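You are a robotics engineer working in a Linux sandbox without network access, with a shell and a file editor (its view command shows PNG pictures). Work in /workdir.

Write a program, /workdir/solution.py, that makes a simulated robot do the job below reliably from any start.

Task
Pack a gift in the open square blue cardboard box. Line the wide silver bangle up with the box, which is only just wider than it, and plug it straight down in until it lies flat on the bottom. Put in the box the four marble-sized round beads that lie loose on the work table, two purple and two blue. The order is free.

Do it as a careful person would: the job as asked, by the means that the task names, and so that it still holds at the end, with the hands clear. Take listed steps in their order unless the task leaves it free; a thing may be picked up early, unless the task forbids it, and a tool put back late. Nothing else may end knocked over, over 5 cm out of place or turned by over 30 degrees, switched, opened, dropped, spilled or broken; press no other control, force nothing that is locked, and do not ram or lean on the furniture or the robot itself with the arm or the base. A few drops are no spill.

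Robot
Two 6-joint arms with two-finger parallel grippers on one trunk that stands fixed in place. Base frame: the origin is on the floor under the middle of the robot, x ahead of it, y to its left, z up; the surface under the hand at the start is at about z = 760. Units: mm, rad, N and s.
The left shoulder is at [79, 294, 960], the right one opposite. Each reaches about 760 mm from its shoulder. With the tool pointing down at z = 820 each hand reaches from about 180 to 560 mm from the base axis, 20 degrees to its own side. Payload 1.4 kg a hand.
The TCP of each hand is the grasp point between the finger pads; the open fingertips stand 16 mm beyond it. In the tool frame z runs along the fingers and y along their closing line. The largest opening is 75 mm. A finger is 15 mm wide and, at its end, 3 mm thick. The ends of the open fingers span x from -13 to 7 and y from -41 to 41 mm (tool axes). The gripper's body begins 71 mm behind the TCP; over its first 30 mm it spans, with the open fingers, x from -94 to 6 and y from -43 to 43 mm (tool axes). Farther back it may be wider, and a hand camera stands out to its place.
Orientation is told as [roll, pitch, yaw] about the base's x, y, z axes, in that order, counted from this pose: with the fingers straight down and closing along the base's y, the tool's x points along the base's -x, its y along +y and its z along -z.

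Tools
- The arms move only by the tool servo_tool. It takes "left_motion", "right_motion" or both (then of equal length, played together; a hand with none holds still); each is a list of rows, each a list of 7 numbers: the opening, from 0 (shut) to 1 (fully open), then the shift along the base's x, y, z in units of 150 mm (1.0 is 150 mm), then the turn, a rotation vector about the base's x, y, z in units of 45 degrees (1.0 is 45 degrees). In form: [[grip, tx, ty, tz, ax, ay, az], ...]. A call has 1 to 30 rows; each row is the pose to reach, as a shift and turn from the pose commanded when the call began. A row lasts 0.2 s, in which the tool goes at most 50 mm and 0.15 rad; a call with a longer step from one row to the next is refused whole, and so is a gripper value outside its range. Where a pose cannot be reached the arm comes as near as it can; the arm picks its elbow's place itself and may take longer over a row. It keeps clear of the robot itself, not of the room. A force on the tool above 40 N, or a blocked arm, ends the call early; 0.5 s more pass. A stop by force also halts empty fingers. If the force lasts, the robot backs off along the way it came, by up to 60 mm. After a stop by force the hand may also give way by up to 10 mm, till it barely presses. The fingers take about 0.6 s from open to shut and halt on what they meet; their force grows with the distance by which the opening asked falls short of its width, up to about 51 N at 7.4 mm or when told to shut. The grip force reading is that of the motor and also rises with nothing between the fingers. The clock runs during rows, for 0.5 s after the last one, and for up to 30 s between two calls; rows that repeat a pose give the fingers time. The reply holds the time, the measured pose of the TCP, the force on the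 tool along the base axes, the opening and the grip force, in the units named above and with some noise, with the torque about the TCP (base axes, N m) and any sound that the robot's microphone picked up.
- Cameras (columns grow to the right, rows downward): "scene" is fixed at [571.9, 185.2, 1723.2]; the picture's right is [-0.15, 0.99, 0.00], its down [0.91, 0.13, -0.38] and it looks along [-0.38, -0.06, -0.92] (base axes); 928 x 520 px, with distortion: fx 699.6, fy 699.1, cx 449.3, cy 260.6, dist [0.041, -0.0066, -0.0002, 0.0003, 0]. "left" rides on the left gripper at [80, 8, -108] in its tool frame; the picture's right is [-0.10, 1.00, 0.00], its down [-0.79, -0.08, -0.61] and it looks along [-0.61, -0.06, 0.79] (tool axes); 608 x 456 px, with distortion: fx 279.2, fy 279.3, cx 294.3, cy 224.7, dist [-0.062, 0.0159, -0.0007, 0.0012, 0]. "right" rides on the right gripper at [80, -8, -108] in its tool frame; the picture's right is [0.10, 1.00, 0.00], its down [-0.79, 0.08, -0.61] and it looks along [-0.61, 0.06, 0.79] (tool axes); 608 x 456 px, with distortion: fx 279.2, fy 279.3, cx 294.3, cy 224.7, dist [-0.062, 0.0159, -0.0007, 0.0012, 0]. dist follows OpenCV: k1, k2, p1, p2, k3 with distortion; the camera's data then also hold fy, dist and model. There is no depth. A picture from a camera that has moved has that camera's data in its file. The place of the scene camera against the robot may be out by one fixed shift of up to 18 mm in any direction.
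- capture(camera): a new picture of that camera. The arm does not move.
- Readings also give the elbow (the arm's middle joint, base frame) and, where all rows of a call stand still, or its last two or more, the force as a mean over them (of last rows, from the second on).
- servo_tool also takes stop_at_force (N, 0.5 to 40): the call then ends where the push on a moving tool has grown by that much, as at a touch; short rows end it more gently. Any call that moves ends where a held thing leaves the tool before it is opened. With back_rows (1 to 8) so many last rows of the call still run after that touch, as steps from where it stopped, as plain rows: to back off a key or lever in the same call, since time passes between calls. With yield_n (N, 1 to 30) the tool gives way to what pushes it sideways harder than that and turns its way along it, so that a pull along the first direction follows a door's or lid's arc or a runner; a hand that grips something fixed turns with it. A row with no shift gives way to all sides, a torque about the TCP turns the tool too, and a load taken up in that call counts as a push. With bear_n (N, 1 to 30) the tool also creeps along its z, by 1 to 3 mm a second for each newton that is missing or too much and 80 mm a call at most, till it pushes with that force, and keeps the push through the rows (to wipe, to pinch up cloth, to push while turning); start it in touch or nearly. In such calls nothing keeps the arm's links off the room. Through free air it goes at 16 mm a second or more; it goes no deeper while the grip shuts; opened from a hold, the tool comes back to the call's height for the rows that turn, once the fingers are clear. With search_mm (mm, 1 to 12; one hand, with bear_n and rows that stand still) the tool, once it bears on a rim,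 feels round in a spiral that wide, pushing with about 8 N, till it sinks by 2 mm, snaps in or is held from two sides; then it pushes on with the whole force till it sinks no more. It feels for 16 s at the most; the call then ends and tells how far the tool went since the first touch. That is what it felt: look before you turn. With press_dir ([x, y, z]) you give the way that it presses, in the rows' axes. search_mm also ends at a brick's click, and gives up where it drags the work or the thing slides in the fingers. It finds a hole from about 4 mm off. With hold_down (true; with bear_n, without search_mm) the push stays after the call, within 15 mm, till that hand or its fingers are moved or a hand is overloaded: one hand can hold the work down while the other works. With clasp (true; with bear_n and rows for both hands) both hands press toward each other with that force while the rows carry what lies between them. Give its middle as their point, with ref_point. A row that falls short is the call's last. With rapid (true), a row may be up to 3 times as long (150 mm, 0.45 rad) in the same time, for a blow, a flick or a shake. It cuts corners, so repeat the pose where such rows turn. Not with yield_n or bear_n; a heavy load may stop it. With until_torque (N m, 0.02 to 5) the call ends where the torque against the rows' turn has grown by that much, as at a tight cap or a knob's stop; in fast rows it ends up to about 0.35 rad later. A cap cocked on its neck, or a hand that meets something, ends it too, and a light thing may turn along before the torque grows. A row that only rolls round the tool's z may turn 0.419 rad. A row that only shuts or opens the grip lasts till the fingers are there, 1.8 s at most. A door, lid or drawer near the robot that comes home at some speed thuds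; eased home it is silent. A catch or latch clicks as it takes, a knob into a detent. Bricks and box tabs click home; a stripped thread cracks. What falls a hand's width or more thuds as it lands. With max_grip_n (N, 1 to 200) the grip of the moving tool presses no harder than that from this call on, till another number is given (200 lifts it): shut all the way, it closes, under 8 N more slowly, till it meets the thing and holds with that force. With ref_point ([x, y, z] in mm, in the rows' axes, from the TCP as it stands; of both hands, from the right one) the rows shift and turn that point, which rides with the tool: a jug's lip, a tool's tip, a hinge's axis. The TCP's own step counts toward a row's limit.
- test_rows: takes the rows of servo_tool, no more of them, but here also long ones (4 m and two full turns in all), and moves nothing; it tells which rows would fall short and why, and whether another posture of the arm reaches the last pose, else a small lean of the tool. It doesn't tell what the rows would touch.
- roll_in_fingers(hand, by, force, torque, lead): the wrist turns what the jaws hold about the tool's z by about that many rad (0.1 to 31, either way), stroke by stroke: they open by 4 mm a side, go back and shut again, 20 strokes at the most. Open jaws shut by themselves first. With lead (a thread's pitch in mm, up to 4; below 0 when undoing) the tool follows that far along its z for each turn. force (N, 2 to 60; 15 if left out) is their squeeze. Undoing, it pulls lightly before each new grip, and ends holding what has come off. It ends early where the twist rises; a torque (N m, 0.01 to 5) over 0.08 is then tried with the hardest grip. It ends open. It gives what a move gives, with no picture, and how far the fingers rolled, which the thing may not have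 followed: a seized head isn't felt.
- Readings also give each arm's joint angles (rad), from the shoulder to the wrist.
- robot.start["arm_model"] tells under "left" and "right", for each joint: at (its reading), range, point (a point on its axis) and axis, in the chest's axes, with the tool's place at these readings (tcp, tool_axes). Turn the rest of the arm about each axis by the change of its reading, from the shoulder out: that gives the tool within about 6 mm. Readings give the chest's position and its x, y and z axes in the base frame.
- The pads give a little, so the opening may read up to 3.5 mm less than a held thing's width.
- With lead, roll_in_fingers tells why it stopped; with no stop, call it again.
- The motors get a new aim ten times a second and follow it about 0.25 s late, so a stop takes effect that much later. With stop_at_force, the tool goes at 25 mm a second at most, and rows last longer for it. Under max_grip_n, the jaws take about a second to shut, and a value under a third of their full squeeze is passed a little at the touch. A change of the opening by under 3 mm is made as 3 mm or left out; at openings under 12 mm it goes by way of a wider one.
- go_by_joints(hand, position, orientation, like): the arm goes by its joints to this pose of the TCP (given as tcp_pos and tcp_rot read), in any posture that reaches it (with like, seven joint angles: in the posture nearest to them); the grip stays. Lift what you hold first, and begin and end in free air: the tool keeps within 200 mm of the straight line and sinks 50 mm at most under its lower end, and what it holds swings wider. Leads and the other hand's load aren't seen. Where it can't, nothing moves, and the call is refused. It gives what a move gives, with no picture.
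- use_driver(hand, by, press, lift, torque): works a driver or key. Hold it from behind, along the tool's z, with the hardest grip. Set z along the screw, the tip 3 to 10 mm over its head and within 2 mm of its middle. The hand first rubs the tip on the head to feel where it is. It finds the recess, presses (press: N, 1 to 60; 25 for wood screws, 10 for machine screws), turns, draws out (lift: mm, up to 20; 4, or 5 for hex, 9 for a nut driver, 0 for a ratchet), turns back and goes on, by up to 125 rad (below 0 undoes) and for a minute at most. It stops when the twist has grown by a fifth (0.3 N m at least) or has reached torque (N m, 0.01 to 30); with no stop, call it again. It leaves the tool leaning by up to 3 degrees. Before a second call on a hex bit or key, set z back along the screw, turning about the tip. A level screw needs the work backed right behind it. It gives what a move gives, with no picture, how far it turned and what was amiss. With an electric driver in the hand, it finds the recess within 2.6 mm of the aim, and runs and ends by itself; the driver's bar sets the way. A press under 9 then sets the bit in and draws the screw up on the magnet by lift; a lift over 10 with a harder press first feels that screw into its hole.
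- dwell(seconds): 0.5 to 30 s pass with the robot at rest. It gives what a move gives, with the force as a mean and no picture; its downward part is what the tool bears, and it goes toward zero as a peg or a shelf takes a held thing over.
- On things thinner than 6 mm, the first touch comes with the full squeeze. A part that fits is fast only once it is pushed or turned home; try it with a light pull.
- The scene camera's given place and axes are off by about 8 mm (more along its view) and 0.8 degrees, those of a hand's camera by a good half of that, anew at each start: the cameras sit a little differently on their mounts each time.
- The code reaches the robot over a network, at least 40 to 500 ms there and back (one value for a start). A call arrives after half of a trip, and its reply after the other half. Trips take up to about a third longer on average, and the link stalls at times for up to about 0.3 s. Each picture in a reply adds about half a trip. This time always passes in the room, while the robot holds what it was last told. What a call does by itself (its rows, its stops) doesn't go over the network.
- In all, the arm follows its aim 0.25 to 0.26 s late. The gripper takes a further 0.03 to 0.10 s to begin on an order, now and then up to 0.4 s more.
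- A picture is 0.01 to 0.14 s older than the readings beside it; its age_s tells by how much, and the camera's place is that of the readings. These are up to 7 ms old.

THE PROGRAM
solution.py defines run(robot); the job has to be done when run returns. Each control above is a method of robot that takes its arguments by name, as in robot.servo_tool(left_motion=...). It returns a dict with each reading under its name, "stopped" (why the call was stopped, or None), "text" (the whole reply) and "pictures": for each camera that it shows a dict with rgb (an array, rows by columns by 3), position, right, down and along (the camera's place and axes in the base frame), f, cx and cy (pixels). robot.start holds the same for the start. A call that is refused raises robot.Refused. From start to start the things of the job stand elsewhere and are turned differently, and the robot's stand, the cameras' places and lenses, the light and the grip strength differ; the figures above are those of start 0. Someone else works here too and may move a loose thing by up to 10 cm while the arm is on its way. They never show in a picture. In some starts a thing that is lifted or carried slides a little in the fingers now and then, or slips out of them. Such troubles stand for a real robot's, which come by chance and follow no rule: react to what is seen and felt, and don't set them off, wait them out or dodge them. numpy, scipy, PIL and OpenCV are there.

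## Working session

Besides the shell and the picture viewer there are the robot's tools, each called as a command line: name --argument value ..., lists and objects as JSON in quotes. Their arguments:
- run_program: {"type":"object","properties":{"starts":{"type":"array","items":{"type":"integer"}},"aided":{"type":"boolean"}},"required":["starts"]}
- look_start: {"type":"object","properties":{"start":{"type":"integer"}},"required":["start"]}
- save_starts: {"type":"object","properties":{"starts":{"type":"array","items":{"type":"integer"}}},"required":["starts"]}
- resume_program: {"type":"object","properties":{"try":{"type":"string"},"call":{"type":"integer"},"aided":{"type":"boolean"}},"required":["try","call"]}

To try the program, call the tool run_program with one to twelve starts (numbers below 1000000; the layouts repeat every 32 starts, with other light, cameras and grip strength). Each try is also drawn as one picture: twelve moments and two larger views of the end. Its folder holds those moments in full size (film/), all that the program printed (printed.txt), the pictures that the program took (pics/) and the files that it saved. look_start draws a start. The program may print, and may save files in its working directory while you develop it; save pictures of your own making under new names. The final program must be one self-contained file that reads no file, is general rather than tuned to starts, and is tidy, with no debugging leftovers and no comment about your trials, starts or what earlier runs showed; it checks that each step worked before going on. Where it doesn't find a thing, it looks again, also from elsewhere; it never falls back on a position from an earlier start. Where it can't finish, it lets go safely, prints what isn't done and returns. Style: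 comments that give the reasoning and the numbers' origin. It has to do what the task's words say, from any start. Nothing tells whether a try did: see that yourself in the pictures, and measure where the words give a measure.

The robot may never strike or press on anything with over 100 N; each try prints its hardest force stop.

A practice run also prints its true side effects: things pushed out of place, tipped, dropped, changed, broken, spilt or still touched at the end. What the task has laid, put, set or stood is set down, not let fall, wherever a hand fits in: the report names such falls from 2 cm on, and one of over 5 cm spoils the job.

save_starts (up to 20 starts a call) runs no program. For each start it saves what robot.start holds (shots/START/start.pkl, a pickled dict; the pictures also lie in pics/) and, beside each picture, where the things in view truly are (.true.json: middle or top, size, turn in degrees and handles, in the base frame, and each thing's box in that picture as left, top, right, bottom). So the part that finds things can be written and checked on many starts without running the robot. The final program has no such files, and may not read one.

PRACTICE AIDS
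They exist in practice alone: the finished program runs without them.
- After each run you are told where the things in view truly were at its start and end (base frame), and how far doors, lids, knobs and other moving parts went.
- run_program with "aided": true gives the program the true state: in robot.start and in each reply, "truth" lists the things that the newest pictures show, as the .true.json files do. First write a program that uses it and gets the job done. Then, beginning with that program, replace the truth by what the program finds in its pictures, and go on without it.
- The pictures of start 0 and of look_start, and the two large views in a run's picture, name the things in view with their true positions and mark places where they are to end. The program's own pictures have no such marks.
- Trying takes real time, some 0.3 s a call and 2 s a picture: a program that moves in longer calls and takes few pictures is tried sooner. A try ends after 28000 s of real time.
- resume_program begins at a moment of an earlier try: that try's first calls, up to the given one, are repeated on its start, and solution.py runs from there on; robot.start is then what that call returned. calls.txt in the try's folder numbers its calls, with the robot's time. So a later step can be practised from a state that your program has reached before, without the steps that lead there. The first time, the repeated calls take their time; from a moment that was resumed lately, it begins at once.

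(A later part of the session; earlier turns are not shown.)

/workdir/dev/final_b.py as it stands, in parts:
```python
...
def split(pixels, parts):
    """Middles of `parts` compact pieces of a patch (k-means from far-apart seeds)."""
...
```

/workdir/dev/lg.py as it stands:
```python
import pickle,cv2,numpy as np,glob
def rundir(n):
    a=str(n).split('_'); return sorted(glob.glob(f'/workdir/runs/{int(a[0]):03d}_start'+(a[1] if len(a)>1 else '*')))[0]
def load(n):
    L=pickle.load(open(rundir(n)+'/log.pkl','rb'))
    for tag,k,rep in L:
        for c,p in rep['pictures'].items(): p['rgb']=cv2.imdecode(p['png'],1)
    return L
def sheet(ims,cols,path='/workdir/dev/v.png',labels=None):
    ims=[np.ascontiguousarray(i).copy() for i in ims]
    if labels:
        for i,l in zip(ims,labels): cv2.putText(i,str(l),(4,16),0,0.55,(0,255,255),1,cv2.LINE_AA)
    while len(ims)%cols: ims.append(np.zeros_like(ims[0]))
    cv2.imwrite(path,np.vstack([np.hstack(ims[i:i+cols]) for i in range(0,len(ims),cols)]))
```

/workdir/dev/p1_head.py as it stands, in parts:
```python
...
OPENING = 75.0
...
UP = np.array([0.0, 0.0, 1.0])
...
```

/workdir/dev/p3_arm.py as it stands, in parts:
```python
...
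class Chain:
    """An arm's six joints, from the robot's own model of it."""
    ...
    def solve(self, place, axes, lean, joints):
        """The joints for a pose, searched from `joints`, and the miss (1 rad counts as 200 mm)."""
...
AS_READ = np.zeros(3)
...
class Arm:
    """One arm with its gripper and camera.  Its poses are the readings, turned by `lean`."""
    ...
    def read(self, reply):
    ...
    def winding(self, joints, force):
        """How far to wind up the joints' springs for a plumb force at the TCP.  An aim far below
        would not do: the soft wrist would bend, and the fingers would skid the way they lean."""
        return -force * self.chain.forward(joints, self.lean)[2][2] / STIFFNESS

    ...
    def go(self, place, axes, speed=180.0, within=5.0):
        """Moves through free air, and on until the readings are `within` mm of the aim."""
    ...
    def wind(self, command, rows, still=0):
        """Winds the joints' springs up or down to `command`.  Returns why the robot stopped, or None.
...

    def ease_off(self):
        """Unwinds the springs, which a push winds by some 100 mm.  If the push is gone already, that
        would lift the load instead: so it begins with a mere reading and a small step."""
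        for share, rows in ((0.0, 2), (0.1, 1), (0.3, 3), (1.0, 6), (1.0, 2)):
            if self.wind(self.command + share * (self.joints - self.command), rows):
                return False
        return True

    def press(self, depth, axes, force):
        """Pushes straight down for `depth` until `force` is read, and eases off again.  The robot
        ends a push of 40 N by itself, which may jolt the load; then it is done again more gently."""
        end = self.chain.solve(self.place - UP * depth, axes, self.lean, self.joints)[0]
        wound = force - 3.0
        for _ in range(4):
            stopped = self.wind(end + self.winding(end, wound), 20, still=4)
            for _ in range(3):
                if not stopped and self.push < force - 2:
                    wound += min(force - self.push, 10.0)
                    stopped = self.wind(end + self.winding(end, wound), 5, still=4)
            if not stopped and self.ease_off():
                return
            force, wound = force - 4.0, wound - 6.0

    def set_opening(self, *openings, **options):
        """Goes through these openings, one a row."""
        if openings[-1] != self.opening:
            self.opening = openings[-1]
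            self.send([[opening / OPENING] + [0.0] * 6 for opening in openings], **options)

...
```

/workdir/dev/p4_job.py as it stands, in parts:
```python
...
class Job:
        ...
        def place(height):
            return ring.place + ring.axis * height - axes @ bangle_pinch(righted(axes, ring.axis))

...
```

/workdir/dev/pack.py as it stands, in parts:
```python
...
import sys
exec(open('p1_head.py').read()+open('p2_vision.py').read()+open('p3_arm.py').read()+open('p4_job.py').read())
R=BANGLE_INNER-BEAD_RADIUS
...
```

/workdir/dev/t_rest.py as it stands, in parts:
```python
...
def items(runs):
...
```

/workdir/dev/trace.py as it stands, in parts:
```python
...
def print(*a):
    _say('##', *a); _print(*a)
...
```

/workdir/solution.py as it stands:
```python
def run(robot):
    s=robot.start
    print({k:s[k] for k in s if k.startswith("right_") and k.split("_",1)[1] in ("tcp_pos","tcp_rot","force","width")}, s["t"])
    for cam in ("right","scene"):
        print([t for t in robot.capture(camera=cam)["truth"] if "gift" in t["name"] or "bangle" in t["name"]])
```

resume_program --try "058_start25" --call 69 --aided true

```text
start 25: the program ran to its end; ended at 112 s after 2 calls; force stops 0; side effects: bangle is still touched; picture: runs/062_start25/film.png
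truly, at the start (base frame, mm): silver bangle middle [401.0, 293.0, 769.0], turned 146.0 degrees; gift box middle [467.0, -101.0, 773.0], turned 106.0 degrees; large amethyst bead middle [290.0, -308.0, 768.0], turned -25.0 degrees; large amethyst bead middle [313.0, 235.0, 768.0], turned 128.0 degrees; large lapis bead middle [337.0, -185.0, 768.0], turned 11.0 degrees; large lapis bead middle [423.0, -25.0, 768.0], turned 156.0 degrees; round pendant blank middle [566.0, -82.0, 761.0], turned -90.0 degrees; round-nose pliers handle middle [589.0, -265.0, 764.0], turned to -0.0 degrees (shut 17.0, open 0.0); chain-nose pliers middle [580.0, 97.0, 764.0], turned -90.0 degrees; round-nose pliers middle [613.0, -292.0, 764.0], turned 28.0 degrees; chain-nose pliers handle middle [616.0, 105.0, 764.0], turned to -0.0 degrees (shut 17.0, open 0.0); peacock pendant middle [588.0, -2.0, 766.0], turned -90.0 degrees; wire-wrapped silk bead middle [626.0, -43.0, 765.0], turned -91.0 degrees; stone bead link middle [609.0, -18.0, 764.0], turned -90.0 degrees; stone bead link middle [639.0, -68.0, 764.0], turned 174.0 degrees; stone bead link middle [609.0, 13.0, 764.0], turned 90.0 degrees
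truly, at the end (base frame, mm): silver bangle middle [456.0, -98.0, 773.0], turned 73.0 degrees; gift box middle [456.0, -98.0, 773.0], turned 105.0 degrees; large amethyst bead middle [290.0, -308.0, 768.0], turned -25.0 degrees; large amethyst bead middle [313.0, 235.0, 768.0], turned 128.0 degrees; large lapis bead middle [337.0, -185.0, 768.0], turned 11.0 degrees; large lapis bead middle [423.0, -25.0, 768.0], turned 156.0 degrees; round pendant blank middle [566.0, -82.0, 761.0], turned -90.0 degrees; peacock pendant middle [588.0, -2.0, 766.0], turned -90.0 degrees; stone bead link middle [609.0, -18.0, 764.0], turned -90.0 degrees; wire-wrapped silk bead middle [626.0, -43.0, 765.0], turned -91.0 degrees; stone bead link middle [639.0, -68.0, 764.0], turned 174.0 degrees; stone bead link middle [609.0, 13.0, 764.0], turned 90.0 degrees; wire-wrapped silk bead middle [663.0, -79.0, 765.0], turned -39.0 degrees; round-nose pliers handle middle [589.0, -265.0, 764.0], turned to -0.0 degrees (shut 17.0, open 0.0); wire-wrapped silk bead middle [633.0, 34.0, 765.0], turned -128.0 degrees; lobster clasp middle [659.0, -6.0, 762.0], turned -32.0 degrees
truly, parts that move: round-nose pliers handle turns from 17 (shut) to 0 (open) degrees: -0 at the start, -0 to -0 on the way, -0 at the end; chain-nose pliers handle turns from 17 (shut) to 0 (open) degrees: -0 at the start, -0 to -0 on the way, -0 at the end
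{'right_tcp_pos': [444.6, -107.9, 778.7], 'right_tcp_rot': [0.023, -0.101, 0.438], 'right_force': [3.2, 2.1, 30.2], 'right_width': 50.5} 111.3
[{'name': 'silver bangle', 'centre': [456.0, -98.0, 773.0], 'size': [71.0, 71.0, 18.0], 'yaw': 73.0, 'tilt': 0, 'foot_top_z': [764.0, 782.0]}, {'name': 'gift box', 'centre': [456.0, -98.0, 773.0], 'size': [80.0, 80.0, 26.0], 'yaw': 105.0, 'tilt': 0, 'foot_top_z': [760.0, 786.0]}]
[{'name': 'silver bangle', 'centre': [456.0, -98.0, 773.0], 'size': [71.0, 71.0, 18.0], 'yaw': 73.0, 'tilt': 0, 'foot_top_z': [764.0, 782.0]}, {'name': 'gift box', 'centre': [456.0, -98.0, 773.0], 'size': [80.0, 80.0, 26.0], 'yaw': 105.0, 'tilt': 0, 'foot_top_z': [760.0, 786.0]}]
```

resume_program --try "058_start25" --call 70 --aided true

```text
start 25: the program ran to its end; ended at 113 s after 2 calls; force stops 0; side effects: bangle is still touched; picture: runs/063_start25/film.png
truly, at the start (base frame, mm): silver bangle middle [401.0, 293.0, 769.0], turned 146.0 degrees; gift box middle [467.0, -101.0, 773.0], turned 106.0 degrees; large amethyst bead middle [290.0, -308.0, 768.0], turned -25.0 degrees; large amethyst bead middle [313.0, 235.0, 768.0], turned 128.0 degrees; large lapis bead middle [337.0, -185.0, 768.0], turned 11.0 degrees; large lapis bead middle [423.0, -25.0, 768.0], turned 156.0 degrees; round pendant blank middle [566.0, -82.0, 761.0], turned -90.0 degrees; round-nose pliers handle middle [589.0, -265.0, 764.0], turned to -0.0 degrees (shut 17.0, open 0.0); chain-nose pliers middle [580.0, 97.0, 764.0], turned -90.0 degrees; round-nose pliers middle [613.0, -292.0, 764.0], turned 28.0 degrees; chain-nose pliers handle middle [616.0, 105.0, 764.0], turned to -0.0 degrees (shut 17.0, open 0.0); peacock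 pendant middle [588.0, -2.0, 766.0], turned -90.0 degrees; wire-wrapped silk bead middle [626.0, -43.0, 765.0], turned -91.0 degrees; stone bead link middle [609.0, -18.0, 764.0], turned -90.0 degrees; stone bead link middle [639.0, -68.0, 764.0], turned 174.0 degrees; stone bead link middle [609.0, 13.0, 764.0], turned 90.0 degrees
truly, at the end (base frame, mm): silver bangle middle [456.0, -98.0, 773.0], turned 73.0 degrees; gift box middle [456.0, -98.0, 773.0], turned 105.0 degrees; large amethyst bead middle [290.0, -308.0, 768.0], turned -25.0 degrees; large amethyst bead middle [313.0, 235.0, 768.0], turned 128.0 degrees; large lapis bead middle [337.0, -185.0, 768.0], turned 11.0 degrees; large lapis bead middle [423.0, -25.0, 768.0], turned 156.0 degrees; round pendant blank middle [566.0, -82.0, 761.0], turned -90.0 degrees; peacock pendant middle [588.0, -2.0, 766.0], turned -90.0 degrees; stone bead link middle [609.0, -18.0, 764.0], turned -90.0 degrees; wire-wrapped silk bead middle [626.0, -43.0, 765.0], turned -91.0 degrees; stone bead link middle [639.0, -68.0, 764.0], turned 174.0 degrees; stone bead link middle [609.0, 13.0, 764.0], turned 90.0 degrees; wire-wrapped silk bead middle [663.0, -79.0, 765.0], turned -39.0 degrees; round-nose pliers handle middle [589.0, -265.0, 764.0], turned to -0.0 degrees (shut 17.0, open 0.0); wire-wrapped silk bead middle [633.0, 34.0, 765.0], turned -128.0 degrees; lobster clasp middle [659.0, -6.0, 762.0], turned -32.0 degrees
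truly, parts that move: round-nose pliers handle turns from 17 (shut) to 0 (open) degrees: -0 at the start, -0 to -0 on the way, -0 at the end; chain-nose pliers handle turns from 17 (shut) to 0 (open) degrees: -0 at the start, -0 to -0 on the way, -0 at the end
{'right_tcp_pos': [445.6, -106.6, 781.6], 'right_tcp_rot': [0.023, -0.11, 0.44], 'right_force': [1.1, 0.1, 27.0], 'right_width': 50.5} 112.2
[{'name': 'silver bangle', 'centre': [456.0, -98.0, 773.0], 'size': [71.0, 71.0, 18.0], 'yaw': 73.0, 'tilt': 0, 'foot_top_z': [764.0, 782.0]}, {'name': 'gift box', 'centre': [456.0, -98.0, 773.0], 'size': [80.0, 80.0, 26.0], 'yaw': 105.0, 'tilt': 0, 'foot_top_z': [760.0, 786.0]}]
[{'name': 'silver bangle', 'centre': [456.0, -98.0, 773.0], 'size': [71.0, 71.0, 18.0], 'yaw': 73.0, 'tilt': 0, 'foot_top_z': [764.0, 782.0]}, {'name': 'gift box', 'centre': [456.0, -98.0, 773.0], 'size': [80.0, 80.0, 26.0], 'yaw': 105.0, 'tilt': 0, 'foot_top_z': [760.0, 786.0]}]
```

resume_program --try "058_start25" --call 71 --aided true

```text
start 25: the program ran to its end; ended at 114 s after 2 calls; force stops 0; side effects: bangle is still touched; picture: runs/064_start25/film.png
truly, at the start (base frame, mm): silver bangle middle [401.0, 293.0, 769.0], turned 146.0 degrees; gift box middle [467.0, -101.0, 773.0], turned 106.0 degrees; large amethyst bead middle [290.0, -308.0, 768.0], turned -25.0 degrees; large amethyst bead middle [313.0, 235.0, 768.0], turned 128.0 degrees; large lapis bead middle [337.0, -185.0, 768.0], turned 11.0 degrees; large lapis bead middle [423.0, -25.0, 768.0], turned 156.0 degrees; round pendant blank middle [566.0, -82.0, 761.0], turned -90.0 degrees; round-nose pliers handle middle [589.0, -265.0, 764.0], turned to -0.0 degrees (shut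 17.0, open 0.0); chain-nose pliers middle [580.0, 97.0, 764.0], turned -90.0 degrees; round-nose pliers middle [613.0, -292.0, 764.0], turned 28.0 degrees; chain-nose pliers handle middle [616.0, 105.0, 764.0], turned to -0.0 degrees (shut 17.0, open 0.0); peacock pendant middle [588.0, -2.0, 766.0], turned -90.0 degrees; wire-wrapped silk bead middle [626.0, -43.0, 765.0], turned -91.0 degrees; stone bead link middle [609.0, -18.0, 764.0], turned -90.0 degrees; stone bead link middle [639.0, -68.0, 764.0], turned 174.0 degrees; stone bead link middle [609.0, 13.0, 764.0], turned 90.0 degrees
truly, at the end (base frame, mm): silver bangle middle [456.0, -98.0, 773.0], turned 73.0 degrees; gift box middle [456.0, -98.0, 773.0], turned 105.0 degrees; large amethyst bead middle [290.0, -308.0, 768.0], turned -25.0 degrees; large amethyst bead middle [313.0, 235.0, 768.0], turned 128.0 degrees; large lapis bead middle [337.0, -185.0, 768.0], turned 11.0 degrees; large lapis bead middle [423.0, -25.0, 768.0], turned 156.0 degrees; round pendant blank middle [566.0, -82.0, 761.0], turned -90.0 degrees; peacock pendant middle [588.0, -2.0, 766.0], turned -90.0 degrees; stone bead link middle [609.0, -18.0, 764.0], turned -90.0 degrees; wire-wrapped silk bead middle [626.0, -43.0, 765.0], turned -91.0 degrees; stone bead link middle [639.0, -68.0, 764.0], turned 174.0 degrees; stone bead link middle [609.0, 13.0, 764.0], turned 90.0 degrees; wire-wrapped silk bead middle [663.0, -79.0, 765.0], turned -39.0 degrees; round-nose pliers handle middle [589.0, -265.0, 764.0], turned to -0.0 degrees (shut 17.0, open 0.0); wire-wrapped silk bead middle [633.0, 34.0, 765.0], turned -128.0 degrees; lobster clasp middle [659.0, -6.0, 762.0], turned -32.0 degrees
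truly, parts that move: round-nose pliers handle turns from 17 (shut) to 0 (open) degrees: -0 at the start, -0 to -0 on the way, -0 at the end; chain-nose pliers handle turns from 17 (shut) to 0 (open) degrees: -0 at the start, -0 to -0 on the way, -0 at the end
{'right_tcp_pos': [448.7, -105.4, 784.6], 'right_tcp_rot': [0.023, -0.12, 0.438], 'right_force': [1.0, -0.4, 19.9], 'right_width': 50.5} 113.4
[{'name': 'silver bangle', 'centre': [456.0, -98.0, 773.0], 'size': [71.0, 71.0, 18.0], 'yaw': 73.0, 'tilt': 0, 'foot_top_z': [764.0, 782.0]}, {'name': 'gift box', 'centre': [456.0, -98.0, 773.0], 'size': [80.0, 80.0, 26.0], 'yaw': 105.0, 'tilt': 0, 'foot_top_z': [760.0, 786.0]}]
[{'name': 'silver bangle', 'centre': [456.0, -98.0, 773.0], 'size': [71.0, 71.0, 18.0], 'yaw': 73.0, 'tilt': 0, 'foot_top_z': [764.0, 782.0]}, {'name': 'gift box', 'centre': [456.0, -98.0, 773.0], 'size': [80.0, 80.0, 26.0], 'yaw': 105.0, 'tilt': 0, 'foot_top_z': [760.0, 786.0]}]
```

resume_program --try "058_start25" --call 72 --aided true

```text
start 25: the program ran to its end; ended at 116 s after 2 calls; force stops 0; side effects: gift box was pushed out of place; bangle is still touched; picture: runs/065_start25/film.png
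truly, at the start (base frame, mm): silver bangle middle [401.0, 293.0, 769.0], turned 146.0 degrees; gift box middle [467.0, -101.0, 773.0], turned 106.0 degrees; large amethyst bead middle [290.0, -308.0, 768.0], turned -25.0 degrees; large amethyst bead middle [313.0, 235.0, 768.0], turned 128.0 degrees; large lapis bead middle [337.0, -185.0, 768.0], turned 11.0 degrees; large lapis bead middle [423.0, -25.0, 768.0], turned 156.0 degrees; round pendant blank middle [566.0, -82.0, 761.0], turned -90.0 degrees; round-nose pliers handle middle [589.0, -265.0, 764.0], turned to -0.0 degrees (shut 17.0, open 0.0); chain-nose pliers middle [580.0, 97.0, 764.0], turned -90.0 degrees; round-nose pliers middle [613.0, -292.0, 764.0], turned 28.0 degrees; chain-nose pliers handle middle [616.0, 105.0, 764.0], turned to -0.0 degrees (shut 17.0, open 0.0); peacock pendant middle [588.0, -2.0, 766.0], turned -90.0 degrees; wire-wrapped silk bead middle [626.0, -43.0, 765.0], turned -91.0 degrees; stone bead link middle [609.0, -18.0, 764.0], turned -90.0 degrees; stone bead link middle [639.0, -68.0, 764.0], turned 174.0 degrees; stone bead link middle [609.0, 13.0, 764.0], turned 90.0 degrees
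truly, at the end (base frame, mm): silver bangle middle [463.0, -96.0, 788.0], turned 73.0 degrees; gift box middle [463.0, -96.0, 787.0], turned 105.0 degrees; large amethyst bead middle [290.0, -308.0, 768.0], turned -25.0 degrees; large amethyst bead middle [313.0, 235.0, 768.0], turned 128.0 degrees; large lapis bead middle [337.0, -185.0, 768.0], turned 11.0 degrees; large lapis bead middle [423.0, -25.0, 768.0], turned 156.0 degrees; round pendant blank middle [566.0, -82.0, 761.0], turned -90.0 degrees; peacock pendant middle [588.0, -2.0, 766.0], turned -90.0 degrees; wire offcut middle [575.0, -215.0, 760.0], turned -90.0 degrees; stone bead link middle [609.0, -18.0, 764.0], turned -90.0 degrees; wire-wrapped silk bead middle [626.0, -43.0, 765.0], turned -91.0 degrees; stone bead link middle [639.0, -68.0, 764.0], turned 174.0 degrees; stone bead link middle [609.0, 13.0, 764.0], turned 90.0 degrees; wire-wrapped silk bead middle [663.0, -79.0, 765.0], turned -39.0 degrees; round-nose pliers handle middle [589.0, -265.0, 764.0], turned to -0.0 degrees (shut 17.0, open 0.0); wire-wrapped silk bead middle [633.0, 34.0, 765.0], turned -128.0 degrees
truly, parts that move: round-nose pliers handle turns from 17 (shut) to 0 (open) degrees: -0 at the start, -0 to -0 on the way, -0 at the end; chain-nose pliers handle turns from 17 (shut) to 0 (open) degrees: -0 at the start, -0 to -0 on the way, -0 at the end
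{'right_tcp_pos': [460.3, -100.5, 794.4], 'right_tcp_rot': [0.017, -0.176, 0.436], 'right_force': [4.9, 1.2, -1.1], 'right_width': 47.7} 115.3
[{'name': 'silver bangle', 'centre': [465.0, -95.0, 788.0], 'size': [71.0, 71.0, 18.0], 'yaw': 73.0, 'tilt': 12, 'foot_top_z': [769.0, 807.0]}, {'name': 'gift box', 'centre': [464.0, -95.0, 787.0], 'size': [80.0, 80.0, 26.0], 'yaw': 105.0, 'tilt': 10, 'foot_top_z': [766.0, 807.0]}]
[{'name': 'silver bangle', 'centre': [463.0, -96.0, 788.0], 'size': [71.0, 71.0, 18.0], 'yaw': 73.0, 'tilt': 11, 'foot_top_z': [769.0, 807.0]}, {'name': 'gift box', 'centre': [463.0, -96.0, 787.0], 'size': [80.0, 80.0, 26.0], 'yaw': 105.0, 'tilt': 9, 'foot_top_z': [766.0, 807.0]}]
```

```bash
cd /workdir; python3 - <<'EOF'
import glob,re
n=0
for f in sorted(glob.glob('runs/*/trace.txt')):
    if int(f.split('/')[1][:3])<25: continue
    L=[l for l in open(f) if ' press ' in l and 'moved' in l]
    if not L: continue
    n+=1
    W=[float(re.search(r' w ([\d.]+)',l).group(1)) for l in L]
    Z=[float(re.search(r'moved \[([^\]]*)\]',l).group(1).split()[2]) for l in L]
    d=[abs(a-b) for a,b in zip(W,W[1:])]
    if d and max(d)>0.45: print(f.split('/')[1], W, Z)
print(n)
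EOF
cd dev; python3 - <<'EOF'
import glob,re
# width changes while a thing is carried
for f in sorted(glob.glob('/workdir/runs/*/trace.txt')):
    if int(f.split('/')[3][:3])<28: continue
    prev=None
    for l in open(f):
        m=re.search(r'opening (\d+) -> ([\d.]+)',l)
        if m:
            prev=float(m.group(2)) if (m.group(1)=='0' or (m.group(1)=='75' and float(m.group(2))<60)) else None; continue
        m=re.search(r' w ([\d.]+)',l)
        if m and prev is not None:
            w=float(m.group(1))
            if abs(w-prev)>1.0: print(f.split('/')[3], prev, l[:60].strip(), '... w', w)
            prev=w
EOF
```

```text
025_start44 [50.8, 50.8, 50.8, 50.8, 46.9, 46.9] [-15.2, -11.5, -6.5, -0.2, 21.9, -7.7]
026_start66 [51.5, 51.5, 51.5, 51.5, 50.7] [-17.2, -12.8, -6.9, 16.0, 1.2]
027_start1 [51.7, 51.7, 52.0, 52.0, 52.0, 52.0, 50.2, 50.2, 50.4, 50.4, 50.4] [-8.3, -7.4, -0.8, -0.8, 8.4, 0.4, -14.6, -5.0, -0.9, 8.3, 0.4]
027_start6 [49.9, 49.8, 49.8, 49.8, 51.0, 51.0, 51.0, 51.0] [-21.3, -5.3, 12.0, 0.3, -10.2, -4.4, 12.0, 1.0]
028_start6 [51.8, 51.8, 51.8, 51.8, 52.5, 52.0] [-10.4, -13.0, -6.2, -0.5, 13.4, -0.5]
029_start3 [51.8, 51.8, 51.8, 50.0, 50.0, 50.0, 50.0, 51.8, 51.8, 51.8, 51.8, 51.8] [-28.8, 8.4, 0.4, -35.5, -4.6, 7.2, 0.6, -41.6, -5.0, -0.4, 7.3, 0.2]
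030_start1 [49.9, 74.9, 74.9, 49.4, 49.4, 49.4, 49.4, 49.4] [-20.4, 2.0, -0.2, -17.4, -7.4, -4.4, 7.4, 0.7]
105
029_start12 0.0 [66] t=98 r to [367.8 -57.2 852.3] rpy [  0.  -10.   38.3] d ... w 75.0
029_start5 0.0 [69] t=109 r to [354.9 -38.4 852.8] rpy [ -0.  -10.   41.6] ... w 75.0
030_start1 49.9 [42] t=81 l press moved [0.6 0.4 2. ] turned [-0.3 -0.1  0.4 ... w 74.9
```

save_starts --starts '[25]'

```text
shots/25: start.pkl, pics/000_scene.true.json, pics/000_right.true.json, pics/000_left.true.json
```

```bash
cd /workdir; for r in 025_start44 026_start66 028_start6; do echo == $r; grep -A2 " press " runs/$r/trace.txt | cut -c1-200 | head -12; done; cd dev; python3 tt.py 25_44 30 50 | cut -c1-220; python3 - <<'EOF'
import pickle,numpy as np
T=pickle.load(open('/workdir/runs/025_start44/trace.pkl','rb'))
for e in T['log'][1:]:
    if e[0]=='servo_tool' and 30<=e[1]<=45:
        k=e[2]; m=[v for a,v in k.items() if 'motion' in a][0]
        print(e[1],list(k),len(m),np.round(np.array(m[-1])*[75,150,150,150,45,45,45],1), e[3]['t'], e[3]['stopped'], e[3].get('sound'))
EOF
```

```text
== 025_start44
[42] t=67 l press moved [ -3.    3.6 -15.2] turned [-1.6 13.1  0.4] F [-1.9, 3.8, 2.8] [0.01, -0.14, -0.03] w 50.8  
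## level [-12.2   2.8 -14.7] 11.5 2.8
[43] capture left
[44] t=73 l press moved [ -1.1   1.9 -11.5] turned [-0.8  0.4 -0. ] F [-0.7, 1.6, 24.6] [0.02, -0.1, -0.06] w 50.8  
[45] t=76 l press moved [-2.3  3.5 -6.5] turned [0.5 0.4 0. ] F [-1.0, 2.1, 29.9] [-0.04, -0.18, 0.01] w 50.8  
[46] t=79 l press moved [-0.5 -0.3 -0.2] turned [ 0.2  0.1 -0.1] F [0.1, -0.2, 31.2] [-0.04, -0.18, -0.06] w 50.8  
[47] t=81 l press moved [14.4  1.6 21.9] turned [-0.4 -3.   0.5] F [3.7, -3.9, 4.7] [-0.1, 0.1, 0.0] w 46.9  
[48] t=82 l press moved [-4.2  2.9 -7.7] turned [ 0.8  0.9 -0.1] F [-4.8, 5.4, -2.6] [-0.06, 0.0, 0.04] w 46.9  
[49] t=84 l opening 35 -> 34.7 force 0.1 moved [ 2.6 -3.5  4.2] F [0.0, -0.8, -1.0]  
[50] t=86 l to [343.4 -61.6 824.6] rpy [  2.  -11.  -52.3] d [ 0.   0.  29.1] err [ 2.7 -1.4  2.8] [-0.3 -0.7  0. ] F [-0.5, -0.1, -2.1] w 34.7  
== 026_start66
[38] t=59 l press moved [ -7.9   5.2 -17.2] turned [-4.4 13.4  0.4] F [-4.8, 2.5, 0.9] [-0.01, -0.11, 0.0] w 51.5  
## level [-15.2   3.2 -20.6] 12.5 0.9
[39] capture left
[40] t=65 l press moved [ -5.2   1.4 -12.8] turned [-1.9  0.  -0. ] F [3.1, -2.3, 23.8] [0.19, 0.3, -0.04] w 51.5  
[41] t=67 l press moved [-3.3  0.6 -6.9] turned [ 0.5  0.9 -0.1] F [3.9, -2.3, 31.7] [0.26, 0.18, -0.01] w 51.5  
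[42] t=70 l press moved [ 7.1 -2.3 16. ] turned [-1.1 -1.9  0.2] F [-3.6, 3.1, 3.3] [0.12, -0.02, -0.07] w 51.5  
[43] t=71 l press moved [4.5 2.7 1.2] turned [ 0.5 -0.9  0.3] F [1.2, 2.1, -1.3] [-0.05, -0.09, -0.04] w 50.7  
[44] t=72 l opening 36 -> 35.6 force 0.0 moved [-1.  -0.5 -1.4] F [0.8, 0.1, -1.5]  
[45] t=74 l to [471.9  -6.1 827.5] rpy [  0.3 -15.9 -35. ] d [ 0.   0.  37.2] err [ 1.6 -1.3  0.2] [-0.1 -0.5 -0.2] F [-0.3, 0.9, -3.0] w 35.6  
== 028_start6
[41] t=66 l press moved [ -0.6   2.7 -10.4] turned [-3.  12.6  0.2] F [-3.4, 2.9, 3.4] [0.05, -0.14, 0.0] w 51.8  
## level [ -7.2   3.4 -13.9] 6.1 3.4
[42] capture left
[43] t=72 l press moved [ -4.5   4.5 -13. ] turned [ 0.9  0.6 -0.3] F [-0.8, -1.0, 24.2] [0.4, -0.44, 0.09] w 51.8  
[44] t=74 l press moved [-2.1  2.  -6.2] turned [ 1.1  0.3 -0.2] F [0.6, -3.0, 29.5] [0.43, -0.64, 0.04] w 51.8  
[45] t=77 l press moved [-0.2  0.4 -0.5] turned [ 0.2  0.1 -0.1] F [1.4, -3.4, 33.6] [0.21, -0.47, 0.03] w 51.8  
[46] t=79 l press moved [ 9.9 -5.5 13.4] turned [-1.5 -2.5  0.4] F [3.2, -2.7, -0.5] [0.03, 0.0, 0.0] w 52.5 stopped in row 8 (left hand): the force on the tool passed its limit at 40 N (the readings 
[47] t=85 l press moved [-1.4  0.8 -0.5] turned [ 0.4  0.2 -0.2] F [-1.6, 1.2, -1.0] [-0.01, -0.07, 0.0] w 52.0  
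[48] t=86 l opening 35 -> 35.4 force 0.0 moved [-0.3  0.3 -0.1] F [-1.3, 0.6, 0.0]  
[49] t=88 l to [475.   14.4 822.5] rpy [  2.8 -20.4 -34.6] d [ 0.   0.  32.8] err [-2.7  1.5 -5.3] [ 0.7  1.  -0.1] F [-3.9, 3.3, -2.0] w 35.4  
[30] t=52 l to [347.2 -70.8 820.5] rpy [12.9 -16.3 -55.2] err [-0.2 -0.2 0.2] F [0.4, 1.4, 0.6] w 50.7
[31] left TRUE ban(353,-76,806/14) box(351,-75,773/0) | Box [351 -72.1 760.8] yaw 54.8 lean [0.1 0.1] 0.98
[32] t=54 l to [348.2 -69.9 810.5] rpy [12.9 -16.3 -55.2] err [-1.6 0.5 -3.3] F [0.2, -0.6, -0.2] w 50.7
[33] left TRUE ban(352,-75,793/14) box(351,-75,773/0) | Box [351.5 -71.8 761] yaw 55.0 lean [-0.2 0.3] 1.00
[34] t=55 l to [348.5 -69.5 810.5] rpy [12.9 -16.3 -55.2] err [-1.4 0.6 -4.1] F [1.7, -3.2, -1.4] w 50.8
[35] left TRUE ban(353,-74,791/14) box(351,-75,773/0) | Box [351.7 -71.6 761.5] yaw 55.1 lean [-0.1 0] 1.00
[36] t=57 l to [348.8 -69.5 811.1] rpy [12.9 -16.3 -55.2] err [-1.1 0.5 -3.1] F [2.4, -5.6, -3.1] w 50.8
[37] left TRUE ban(353,-74,793/14) box(351,-75,773/0) | Box [351.6 -71.6 761.8] yaw 55.1 lean [-0.2 0] 0.96
[38] t=59 l to [348.7 -69.5 811.4] rpy [12.9 -16.3 -55.2] err [-0.5 0 -1.8] F [4.1, -7.6, -3.6] w 50.8
[39] left TRUE ban(354,-75,795/14) box(351,-75,773/0) | Box [351.6 -71.9 761.6] yaw 55.1 lean [-0 0.2] 0.93
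[40] t=61 l to [336.9 -71.7 811.3] rpy [12.9 -16.3 -55.2] err [0.6 0.4 -0.8] F [3.2, -3.7, -1.4] w 50.8
[41] left TRUE ban(345,-75,795/14) box(350,-74,773/0) | Box [348.2 -72.6 761.4] yaw 54.9 lean [0.2 -0.2] 1.00
## shove moved 3.4 along 4.1 across -0.6 height 1.3
[42] t=67 l press moved [-3 3.6 -15.2] turned [-1.6 13.1 0.4] F [-1.9, 3.8, 2.8] [0.01, -0.14, -0.03] w 50.8
## level [-12.2 2.8 -14.7] 11.5 2.8
[43] left TRUE ban(339,-73,781/1) box(340,-73,773/0)
[44] t=73 l press moved [-1.1 1.9 -11.5] turned [-0.8 0.4 -0] F [-0.7, 1.6, 24.6] [0.02, -0.1, -0.06] w 50.8
[45] t=76 l press moved [-2.3 3.5 -6.5] turned [0.5 0.4 0] F [-1.0, 2.1, 29.9] [-0.04, -0.18, 0.01] w 50.8
[46] t=79 l press moved [-0.5 -0.3 -0.2] turned [0.2 0.1 -0.1] F [0.1, -0.2, 31.2] [-0.04, -0.18, -0.06] w 50.8
[47] t=81 l press moved [14.4 1.6 21.9] turned [-0.4 -3 0.5] F [3.7, -3.9, 4.7] [-0.1, 0.1, 0.0] w 46.9
[48] t=82 l press moved [-4.2 2.9 -7.7] turned [0.8 0.9 -0.1] F [-4.8, 5.4, -2.6] [-0.06, 0.0, 0.04] w 46.9
[49] t=84 l opening 35 -> 34.7 force 0.1 moved [2.6 -3.5 4.2] F [0.0, -0.8, -1.0]
[50] t=86 l to [343.4 -61.6 824.6] rpy [2 -11 -52.3] err [2.7 -1.4 2.8] F [-0.5, -0.1, -2.1] w 34.7
30 ['left_motion'] 2 [75.   3.1  3.  -8.3 -0.2 -0.3 -0.1] 51.6 None None
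32 ['left_motion'] 3 [ 75.    0.8   1.4 -11.1  -0.    0.   -0. ] 53.6 None None
34 ['left_motion'] 2 [75.   2.7 -2.6 11.  -1.4 -1.  -0. ] 55.4 None None
36 ['left_motion'] 2 [75.   0.8 -0.2  2.3 -0.2 -0.2 -0. ] 57.2 None None
38 ['left_motion'] 2 [75.   0.2 -0.1  1.3 -0.2 -0.2  0. ] 59.0 None None
40 ['left_motion'] 5 [ 75.  -13.8  -3.8   0.2  -0.3  -0.    0.1] 61.4 None None
42 ['left_motion'] 22 [ 75.  -12.7  13.5 -34.4   1.2  16.8   0. ] 67.3 None None
44 ['left_motion'] 24 [ 75.  -28.1  41.3 -71.4   7.4   5.6   0.1] 73.4 None None
45 ['left_motion'] 9 [ 75.  -11.4  14.7 -17.8   2.8   2.1  -0. ] 76.0 None None
```

```bash
cd /workdir; python3 - <<'EOF'
import pickle,numpy as np
T=pickle.load(open('/workdir/runs/025_start44/trace.pkl','rb'))
rows=[e for e in T['log'][1:] if e[1]==47][0][2]['left_motion']
print(np.round(np.array(rows)*[75,150,150,150,45,45,45],1))
src='ROWS=%r\n'%rows+'''
import numpy as np
from scipy.spatial.transform import Rotation as R
def see(robot):
    return [(t["centre"],t["tilt"],t["foot_top_z"]) for t in robot.capture(camera="left")["truth"] if "gift" in t["name"] or "bangle" in t["name"]]
def step(a,b):
    a,b=np.array(a),np.array(b)
    return [b[0],*(b[1:4]-a[1:4]),*((R.from_rotvec(b[4:]*np.pi/4)*R.from_rotvec(a[4:]*np.pi/4).inv()).as_rotvec()/(np.pi/4))]
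def show(robot,r): print(r["t"],r["left_tcp_pos"],r["left_force"],r["left_width"],r["left_grasp_force"],r["stopped"],r.get("sound"),see(robot))
'''
open('dev/probe44.py','w').write(src)
open('solution.py','w').write(src+'''
def run(robot):
    show(robot,robot.start); prev=[1]+[0]*6
    for row in ROWS:
        show(robot,robot.servo_tool(left_motion=[[float(x) for x in step(prev,row)]])); prev=row
''')
EOF
```

```text
[[ 75.    6.9  -8.9  10.1  -1.7  -1.3  -0. ]
 [ 75.   13.6 -17.6  20.7  -3.4  -2.6  -0. ]
 [ 75.   20.2 -26.   31.7  -5.1  -3.9  -0. ]
 [ 75.   26.5 -34.2  43.1  -6.7  -5.3  -0.1]
 [ 75.   32.6 -42.1  54.9  -8.4  -6.6  -0.1]
 [ 75.   38.5 -49.7  67.2 -10.1  -7.9  -0.1]
 [ 75.   44.1 -56.9  79.8 -11.8  -9.2  -0.1]
 [ 75.   49.5 -63.9  92.8 -13.5 -10.5  -0.1]]
```

resume_program --try "025_start44" --call 46 --aided true

```text
start 44: the program ran to its end; ended at 92 s after 17 calls; force stops 0; side effects: bangle is still touched; picture: runs/067_start44/film.png
truly, at the start (base frame, mm): silver bangle middle [317.0, 110.0, 769.0], turned 102.0 degrees; gift box middle [351.0, -75.0, 773.0], turned -127.0 degrees; large amethyst bead middle [365.0, -308.0, 768.0], turned -19.0 degrees; large amethyst bead middle [334.0, 379.0, 768.0], turned -110.0 degrees; large lapis bead middle [441.0, -377.0, 768.0], turned 156.0 degrees; large lapis bead middle [341.0, -158.0, 768.0], turned 65.0 degrees; chain-nose pliers middle [580.0, 97.0, 764.0], turned -90.0 degrees; peacock pendant middle [588.0, -3.0, 766.0], turned -90.0 degrees; round pendant blank middle [566.0, -82.0, 761.0], turned -90.0 degrees; stone bead link middle [609.0, 13.0, 764.0], turned 90.0 degrees; chain-nose pliers handle middle [616.0, 105.0, 764.0], turned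 to -0.0 degrees (shut 17.0, open 0.0); stone bead link middle [609.0, -18.0, 764.0], turned -90.0 degrees; round-nose pliers handle middle [589.0, -265.0, 764.0], turned to -0.0 degrees (shut 17.0, open 0.0); howlite bead middle [560.0, -355.0, 764.0], turned 4.0 degrees; wire-wrapped silk bead middle [633.0, 34.0, 765.0], turned -128.0 degrees; round-nose pliers middle [613.0, -292.0, 764.0], turned 28.0 degrees
truly, at the end (base frame, mm): silver bangle middle [344.0, -67.0, 776.0], turned 87.0 degrees; gift box middle [343.0, -67.0, 776.0], turned -127.0 degrees; large amethyst bead middle [365.0, -308.0, 768.0], turned -19.0 degrees; large amethyst bead middle [334.0, 379.0, 768.0], turned -110.0 degrees; large lapis bead middle [441.0, -377.0, 768.0], turned 156.0 degrees; round pendant blank middle [566.0, -82.0, 761.0], turned -90.0 degrees; peacock pendant middle [588.0, -3.0, 766.0], turned -90.0 degrees; stone bead link middle [609.0, -18.0, 764.0], turned -90.0 degrees; stone bead link middle [609.0, 13.0, 764.0], turned 90.0 degrees; wire-wrapped silk bead middle [626.0, -44.0, 765.0], turned -91.0 degrees; stone bead link middle [639.0, -68.0, 764.0], turned 174.0 degrees; chain-nose pliers middle [580.0, 97.0, 764.0], turned -90.0 degrees; wire-wrapped silk bead middle [633.0, 34.0, 765.0], turned -128.0 degrees; round-nose pliers handle middle [589.0, -265.0, 764.0], turned to -0.0 degrees (shut 17.0, open 0.0); wire-wrapped silk bead middle [663.0, -79.0, 765.0], turned -39.0 degrees; lobster clasp middle [659.0, -7.0, 762.0], turned -32.0 degrees
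truly, parts that move: chain-nose pliers handle turns from 17 (shut) to 0 (open) degrees: -0 at the start, -0 to -0 on the way, -0 at the end; round-nose pliers handle turns from 17 (shut) to 0 (open) degrees: -0 at the start, -0 to -0 on the way, -0 at the end; flat-nose pliers handle turns from 17 (shut) to 0 (open) degrees: -0 at the start, -0 to -0 on the way, -0 at the end
78.7 [330.6, -62.8, 777.8] [-0.6, -0.2, 33.3] 50.8 0.0 None None [([339.0, -72.0, 773.0], 0, [764.0, 782.0]), ([339.0, -73.0, 773.0], 0, [760.0, 786.0])]
80.2 [331.2, -63.1, 778.7] [-0.3, 0.6, 29.4] 50.8 0.0 None None [([339.0, -72.0, 773.0], 0, [764.0, 782.0]), ([339.0, -73.0, 773.0], 0, [760.0, 786.0])]
81.7 [331.8, -65.0, 783.0] [2.7, -2.3, 25.1] 50.8 0.1 None None [([339.0, -72.0, 773.0], 0, [764.0, 782.0]), ([339.0, -73.0, 773.0], 0, [760.0, 786.0])]
83.3 [334.0, -66.0, 784.7] [-0.7, 1.1, 21.9] 50.8 0.1 None None [([339.0, -72.0, 773.0], 0, [764.0, 782.0]), ([339.0, -73.0, 773.0], 0, [760.0, 786.0])]
84.8 [333.2, -67.0, 785.6] [-0.4, -0.2, 17.6] 51.0 0.0 None None [([339.0, -72.0, 773.0], 0, [764.0, 782.0]), ([339.0, -73.0, 773.0], 0, [760.0, 786.0])]
86.4 [333.9, -67.2, 786.3] [2.6, -3.8, 13.0] 51.0 0.0 None None [([339.0, -72.0, 773.0], 0, [764.0, 782.0]), ([339.0, -73.0, 773.0], 0, [760.0, 786.0])]
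87.9 [334.1, -67.4, 786.8] [0.2, 0.3, 10.4] 51.0 0.0 None None [([339.0, -72.0, 773.0], 0, [764.0, 782.0]), ([339.0, -73.0, 773.0], 0, [760.0, 786.0])]
89.4 [334.9, -66.9, 787.7] [1.0, -1.1, 7.0] 51.0 0.0 None None [([339.0, -72.0, 773.0], 0, [764.0, 782.0]), ([339.0, -73.0, 773.0], 0, [760.0, 786.0])]
90.9 [350.1, -61.1, 802.5] [2.8, 2.1, 5.2] 46.9 0.0 None None [([344.0, -67.0, 776.0], 4, [764.0, 789.0]), ([343.0, -67.0, 776.0], 3, [760.0, 792.0])]
```

```bash
cd /workdir/dev; python3 - <<'EOF'
s=open('p3_arm.py').read()
a=s.index('    def ease_off(self):')
b=s.index('    def set_opening(self')
new='''    def ease_off(self):
        """Unwinds the springs, which a push winds by some 100 mm.  If the push is gone already, that
        would lift the load instead: so it begins with a mere reading and a small step.

        Returns False if the load may have been jolted off its seat: the push broke off, or the
        opening, which is steady to 0.3 mm, tells that the load has shifted in the fingers."""
        width = self.width
        for share, rows in ((0.0, 2), (0.1, 1), (0.3, 3), (1.0, 6), (1.0, 2)):
            if self.wind(self.command + share * (self.joints - self.command), rows) or abs(self.width - width) > 0.6:
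                return False
        return True

    def press(self, depth, axes, force):
        """Pushes straight down for `depth` until `force` is read, and eases off again.  After a
        jolt, or if the robot ends the push at its limit of 40 N, it is done again more gently."""
        end = self.chain.solve(self.place - UP * depth, axes, self.lean, self.joints)[0]
        wound = force - 3.0
        for _ in range(4):
            stopped = self.wind(end + self.winding(end, wound), 20, still=4)
            for _ in range(3):
                if not stopped and self.push < force - 2:
                    wound += min(force - self.push, 10.0)
                    stopped = self.wind(end + self.winding(end, wound), 5, still=4)
            if not stopped and self.ease_off():
                return
            force, wound = force - 4.0, wound - 6.0

'''
open('p3_arm.py','w').write(s[:a]+new+s[b:])
EOF
cat > mkpress.py <<'EOF'
import pickle,sys
src=''.join(open('/workdir/dev/'+f).read() for f in ('p1_head.py','p2_vision.py','p3_arm.py','p4_job.py'))
pk,side,wound,body=sys.argv[1:5]
S=pickle.load(open(pk,'rb'))
if 'log' in S: S=S['log'][0][1]
src+='\nKEEP=%r\nSIDE=%r\n'%({k:S[k] for k in ('arm_model','chest position','chest axes')},side)+'''def run(robot):
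    a=Arm.__new__(Arm); a.robot,a.side,a.chain,a.lean,a.opening,a.margin=robot,SIDE,Chain(KEEP,SIDE),AS_READ,OPENING,20.
    a.read(robot.start); a.command=a.joints+a.winding(a.joints,%s); a.aim=a.joints
    f=a.follow
    def g(c):
        r=f(c); nw=a.winding(a.joints,1.); print(a.place.round(1),a.push,round((a.command-a.joints)@nw/(nw@nw),1),r,a.width,see()); return r
    def see():
        return [(t["centre"],t.get("tilt")) for t in robot.capture(camera=SIDE)["truth"] if "gift" in t["name"] or "bangle" in t["name"]]
    a.follow=g
    %s
    a.set_opening(a.width-16); print('opened',see()); a.go(a.place+UP*35,a.axes,80.,6.)
'''%(wound,body)
open('/workdir/solution.py','w').write(src)
EOF
python3 mkpress.py /workdir/runs/025_start44/trace.pkl left 34. "a.press(-8.,a.axes,32.)"
```

```text
(no output)
```

resume_program --try "025_start44" --call 46 --aided true

```text
start 44: the program ran to its end; ended at 106 s after 22 calls; force stops 0; side effects: none; picture: runs/068_start44/film.png
truly, at the start (base frame, mm): silver bangle middle [317.0, 110.0, 769.0], turned 102.0 degrees; gift box middle [351.0, -75.0, 773.0], turned -127.0 degrees; large amethyst bead middle [365.0, -308.0, 768.0], turned -19.0 degrees; large amethyst bead middle [334.0, 379.0, 768.0], turned -110.0 degrees; large lapis bead middle [441.0, -377.0, 768.0], turned 156.0 degrees; large lapis bead middle [341.0, -158.0, 768.0], turned 65.0 degrees; chain-nose pliers middle [580.0, 97.0, 764.0], turned -90.0 degrees; peacock pendant middle [588.0, -3.0, 766.0], turned -90.0 degrees; round pendant blank middle [566.0, -82.0, 761.0], turned -90.0 degrees; stone bead link middle [609.0, 13.0, 764.0], turned 90.0 degrees; chain-nose pliers handle middle [616.0, 105.0, 764.0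], turned to -0.0 degrees (shut 17.0, open 0.0); stone bead link middle [609.0, -18.0, 764.0], turned -90.0 degrees; round-nose pliers handle middle [589.0, -265.0, 764.0], turned to -0.0 degrees (shut 17.0, open 0.0); howlite bead middle [560.0, -355.0, 764.0], turned 4.0 degrees; wire-wrapped silk bead middle [633.0, 34.0, 765.0], turned -128.0 degrees; round-nose pliers middle [613.0, -292.0, 764.0], turned 28.0 degrees
truly, at the end (base frame, mm): silver bangle middle [333.0, -68.0, 773.0], turned 87.0 degrees; gift box middle [333.0, -68.0, 773.0], turned -127.0 degrees; large amethyst bead middle [365.0, -308.0, 768.0], turned -19.0 degrees; large amethyst bead middle [334.0, 379.0, 768.0], turned -110.0 degrees; large lapis bead middle [441.0, -377.0, 768.0], turned 156.0 degrees; round pendant blank middle [566.0, -82.0, 761.0], turned -90.0 degrees; peacock pendant middle [588.0, -3.0, 766.0], turned -90.0 degrees; stone bead link middle [609.0, -18.0, 764.0], turned -90.0 degrees; stone bead link middle [609.0, 13.0, 764.0], turned 90.0 degrees; wire-wrapped silk bead middle [626.0, -44.0, 765.0], turned -91.0 degrees; chain-nose pliers middle [580.0, 97.0, 764.0], turned -90.0 degrees; stone bead link middle [639.0, -68.0, 764.0], turned 174.0 degrees; wire-wrapped silk bead middle [633.0, 34.0, 765.0], turned -128.0 degrees; round-nose pliers handle middle [589.0, -265.0, 764.0], turned to -0.0 degrees (shut 17.0, open 0.0); chain-nose pliers handle middle [616.0, 105.0, 764.0], turned to -0.0 degrees (shut 17.0, open 0.0); lobster clasp middle [659.0, -7.0, 762.0], turned -32.0 degrees
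truly, parts that move: chain-nose pliers handle turns from 17 (shut) to 0 (open) degrees: -0 at the start, -0 to -0 on the way, -0 at the end; round-nose pliers handle turns from 17 (shut) to 0 (open) degrees: -0 at the start, -0 to -0 on the way, -0 at the end
[332.1 -64.1 782.9] 26.2 27.8 None 51.0 [([339.0, -72.0, 773.0], 0), ([339.0, -72.0, 773.0], 0)]
[330.7 -62.5 777.8] 28.9 31.9 None 51.0 [([339.0, -72.0, 773.0], 0), ([339.0, -72.0, 773.0], 0)]
[330.9 -61.7 777.5] 33.0 34.9 None 51.0 [([339.0, -72.0, 773.0], 0), ([339.0, -72.0, 773.0], 0)]
[330.9 -61.7 777.5] 32.9 34.9 None 51.0 [([339.0, -72.0, 773.0], 0), ([339.0, -72.0, 773.0], 0)]
[330.5 -62.  777.9] 29.5 31.6 None 51.0 [([339.0, -72.0, 773.0], 0), ([339.0, -72.0, 773.0], 0)]
[333.3 -65.  784.5] 23.7 24.2 None 51.0 [([339.0, -72.0, 773.0], 0), ([339.0, -72.0, 773.0], 0)]
[332.1 -64.2 789.6] 0.0 2.2 None 51.0 [([336.0, -69.0, 774.0], 1), ([336.0, -70.0, 774.0], 1)]
[329.6 -63.2 790.1] -0.4 0.6 None 51.0 [([334.0, -68.0, 774.0], 2), ([334.0, -68.0, 774.0], 2)]
opened [([333.0, -68.0, 773.0], 0), ([333.0, -68.0, 773.0], 0)]
[320.5 -56.9 827. ] -2.4 0.6 None 35.0 [([333.0, -68.0, 773.0], 0), ([333.0, -68.0, 773.0], 0)]
[324.1 -59.7 827.7] 0.8 0.7 None 35.0 [([333.0, -68.0, 773.0], 0), ([333.0, -68.0, 773.0], 0)]
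```

```bash
cd /workdir/dev; python3 mkpress.py /workdir/shots/25/start.pkl right 0. "a.press(10.,Rotation.from_euler('xyz',[0.023,-0.11,0.44]).as_matrix()@TOOL_DOWN,28.)"
```

```text
(no output)
```

resume_program --try "058_start25" --call 72 --aided true

```text
start 25: the program ran to its end; ended at 133 s after 18 calls; force stops 0; side effects: none; picture: runs/069_start25/film.png
truly, at the start (base frame, mm): silver bangle middle [401.0, 293.0, 769.0], turned 146.0 degrees; gift box middle [467.0, -101.0, 773.0], turned 106.0 degrees; large amethyst bead middle [290.0, -308.0, 768.0], turned -25.0 degrees; large amethyst bead middle [313.0, 235.0, 768.0], turned 128.0 degrees; large lapis bead middle [337.0, -185.0, 768.0], turned 11.0 degrees; large lapis bead middle [423.0, -25.0, 768.0], turned 156.0 degrees; round pendant blank middle [566.0, -82.0, 761.0], turned -90.0 degrees; round-nose pliers handle middle [589.0, -265.0, 764.0], turned to -0.0 degrees (shut 17.0, open 0.0); chain-nose pliers middle [580.0, 97.0, 764.0], turned -90.0 degrees; round-nose pliers middle [613.0, -292.0, 764.0], turned 28.0 degrees; chain-nose pliers handle middle [616.0, 105.0, 764.0], turned to -0.0 degrees (shut 17.0, open 0.0); peacock pendant middle [588.0, -2.0, 766.0], turned -90.0 degrees; wire-wrapped silk bead middle [626.0, -43.0, 765.0], turned -91.0 degrees; stone bead link middle [609.0, -18.0, 764.0], turned -90.0 degrees; stone bead link middle [639.0, -68.0, 764.0], turned 174.0 degrees; stone bead link middle [609.0, 13.0, 764.0], turned 90.0 degrees
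truly, at the end (base frame, mm): silver bangle middle [456.0, -99.0, 773.0], turned 73.0 degrees; gift box middle [456.0, -99.0, 773.0], turned 106.0 degrees; large amethyst bead middle [290.0, -308.0, 768.0], turned -25.0 degrees; large amethyst bead middle [313.0, 235.0, 768.0], turned 128.0 degrees; large lapis bead middle [337.0, -185.0, 768.0], turned 11.0 degrees; large lapis bead middle [423.0, -25.0, 768.0], turned 156.0 degrees; round pendant blank middle [566.0, -82.0, 761.0], turned -90.0 degrees; peacock pendant middle [588.0, -2.0, 766.0], turned -90.0 degrees; stone bead link middle [609.0, -18.0, 764.0], turned -90.0 degrees; wire-wrapped silk bead middle [626.0, -43.0, 765.0], turned -91.0 degrees; stone bead link middle [639.0, -68.0, 764.0], turned 174.0 degrees; stone bead link middle [609.0, 13.0, 764.0], turned 90.0 degrees; wire-wrapped silk bead middle [663.0, -79.0, 765.0], turned -39.0 degrees; round-nose pliers handle middle [589.0, -265.0, 764.0], turned to -0.0 degrees (shut 17.0, open 0.0); wire-wrapped silk bead middle [633.0, 34.0, 765.0], turned -128.0 degrees; lobster clasp middle [659.0, -6.0, 762.0], turned -32.0 degrees
truly, parts that move: round-nose pliers handle turns from 17 (shut) to 0 (open) degrees: -0 at the start, -0 to -0 on the way, -0 at the end; chain-nose pliers handle turns from 17 (shut) to 0 (open) degrees: -0 at the start, -0 to -0 on the way, -0 at the end
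[ 451.5 -106.3  778.7] 26.6 23.7 None 48.0 [([460.0, -97.0, 774.0], 1), ([460.0, -97.0, 773.0], 0)]
[ 451.5 -106.3  778.7] 26.1 23.7 None 48.0 [([460.0, -97.0, 774.0], 1), ([460.0, -97.0, 773.0], 0)]
[ 451.7 -106.6  778.8] 24.4 21.4 None 48.0 [([460.0, -97.0, 774.0], 1), ([460.0, -97.0, 773.0], 0)]
[ 453.3 -105.6  780.1] 16.7 15.4 None 48.0 [([460.0, -97.0, 774.0], 1), ([459.0, -97.0, 773.0], 0)]
[ 453.3 -104.6  781.4] 3.0 0.5 None 48.0 [([459.0, -97.0, 773.0], 1), ([459.0, -97.0, 773.0], 0)]
[ 453.5 -104.1  781.6] 1.4 -0.0 None 48.0 [([459.0, -97.0, 773.0], 1), ([459.0, -97.0, 773.0], 0)]
opened [([459.0, -97.0, 773.0], 1), ([459.0, -97.0, 773.0], 0)]
[ 440.3 -110.7  807.2] -2.0 -2.9 None 31.6 [([456.0, -99.0, 773.0], 1), ([456.0, -99.0, 773.0], 0)]
[ 449.2 -104.7  814.9] -1.6 -1.4 None 31.6 [([456.0, -99.0, 773.0], 1), ([456.0, -99.0, 773.0], 0)]
```

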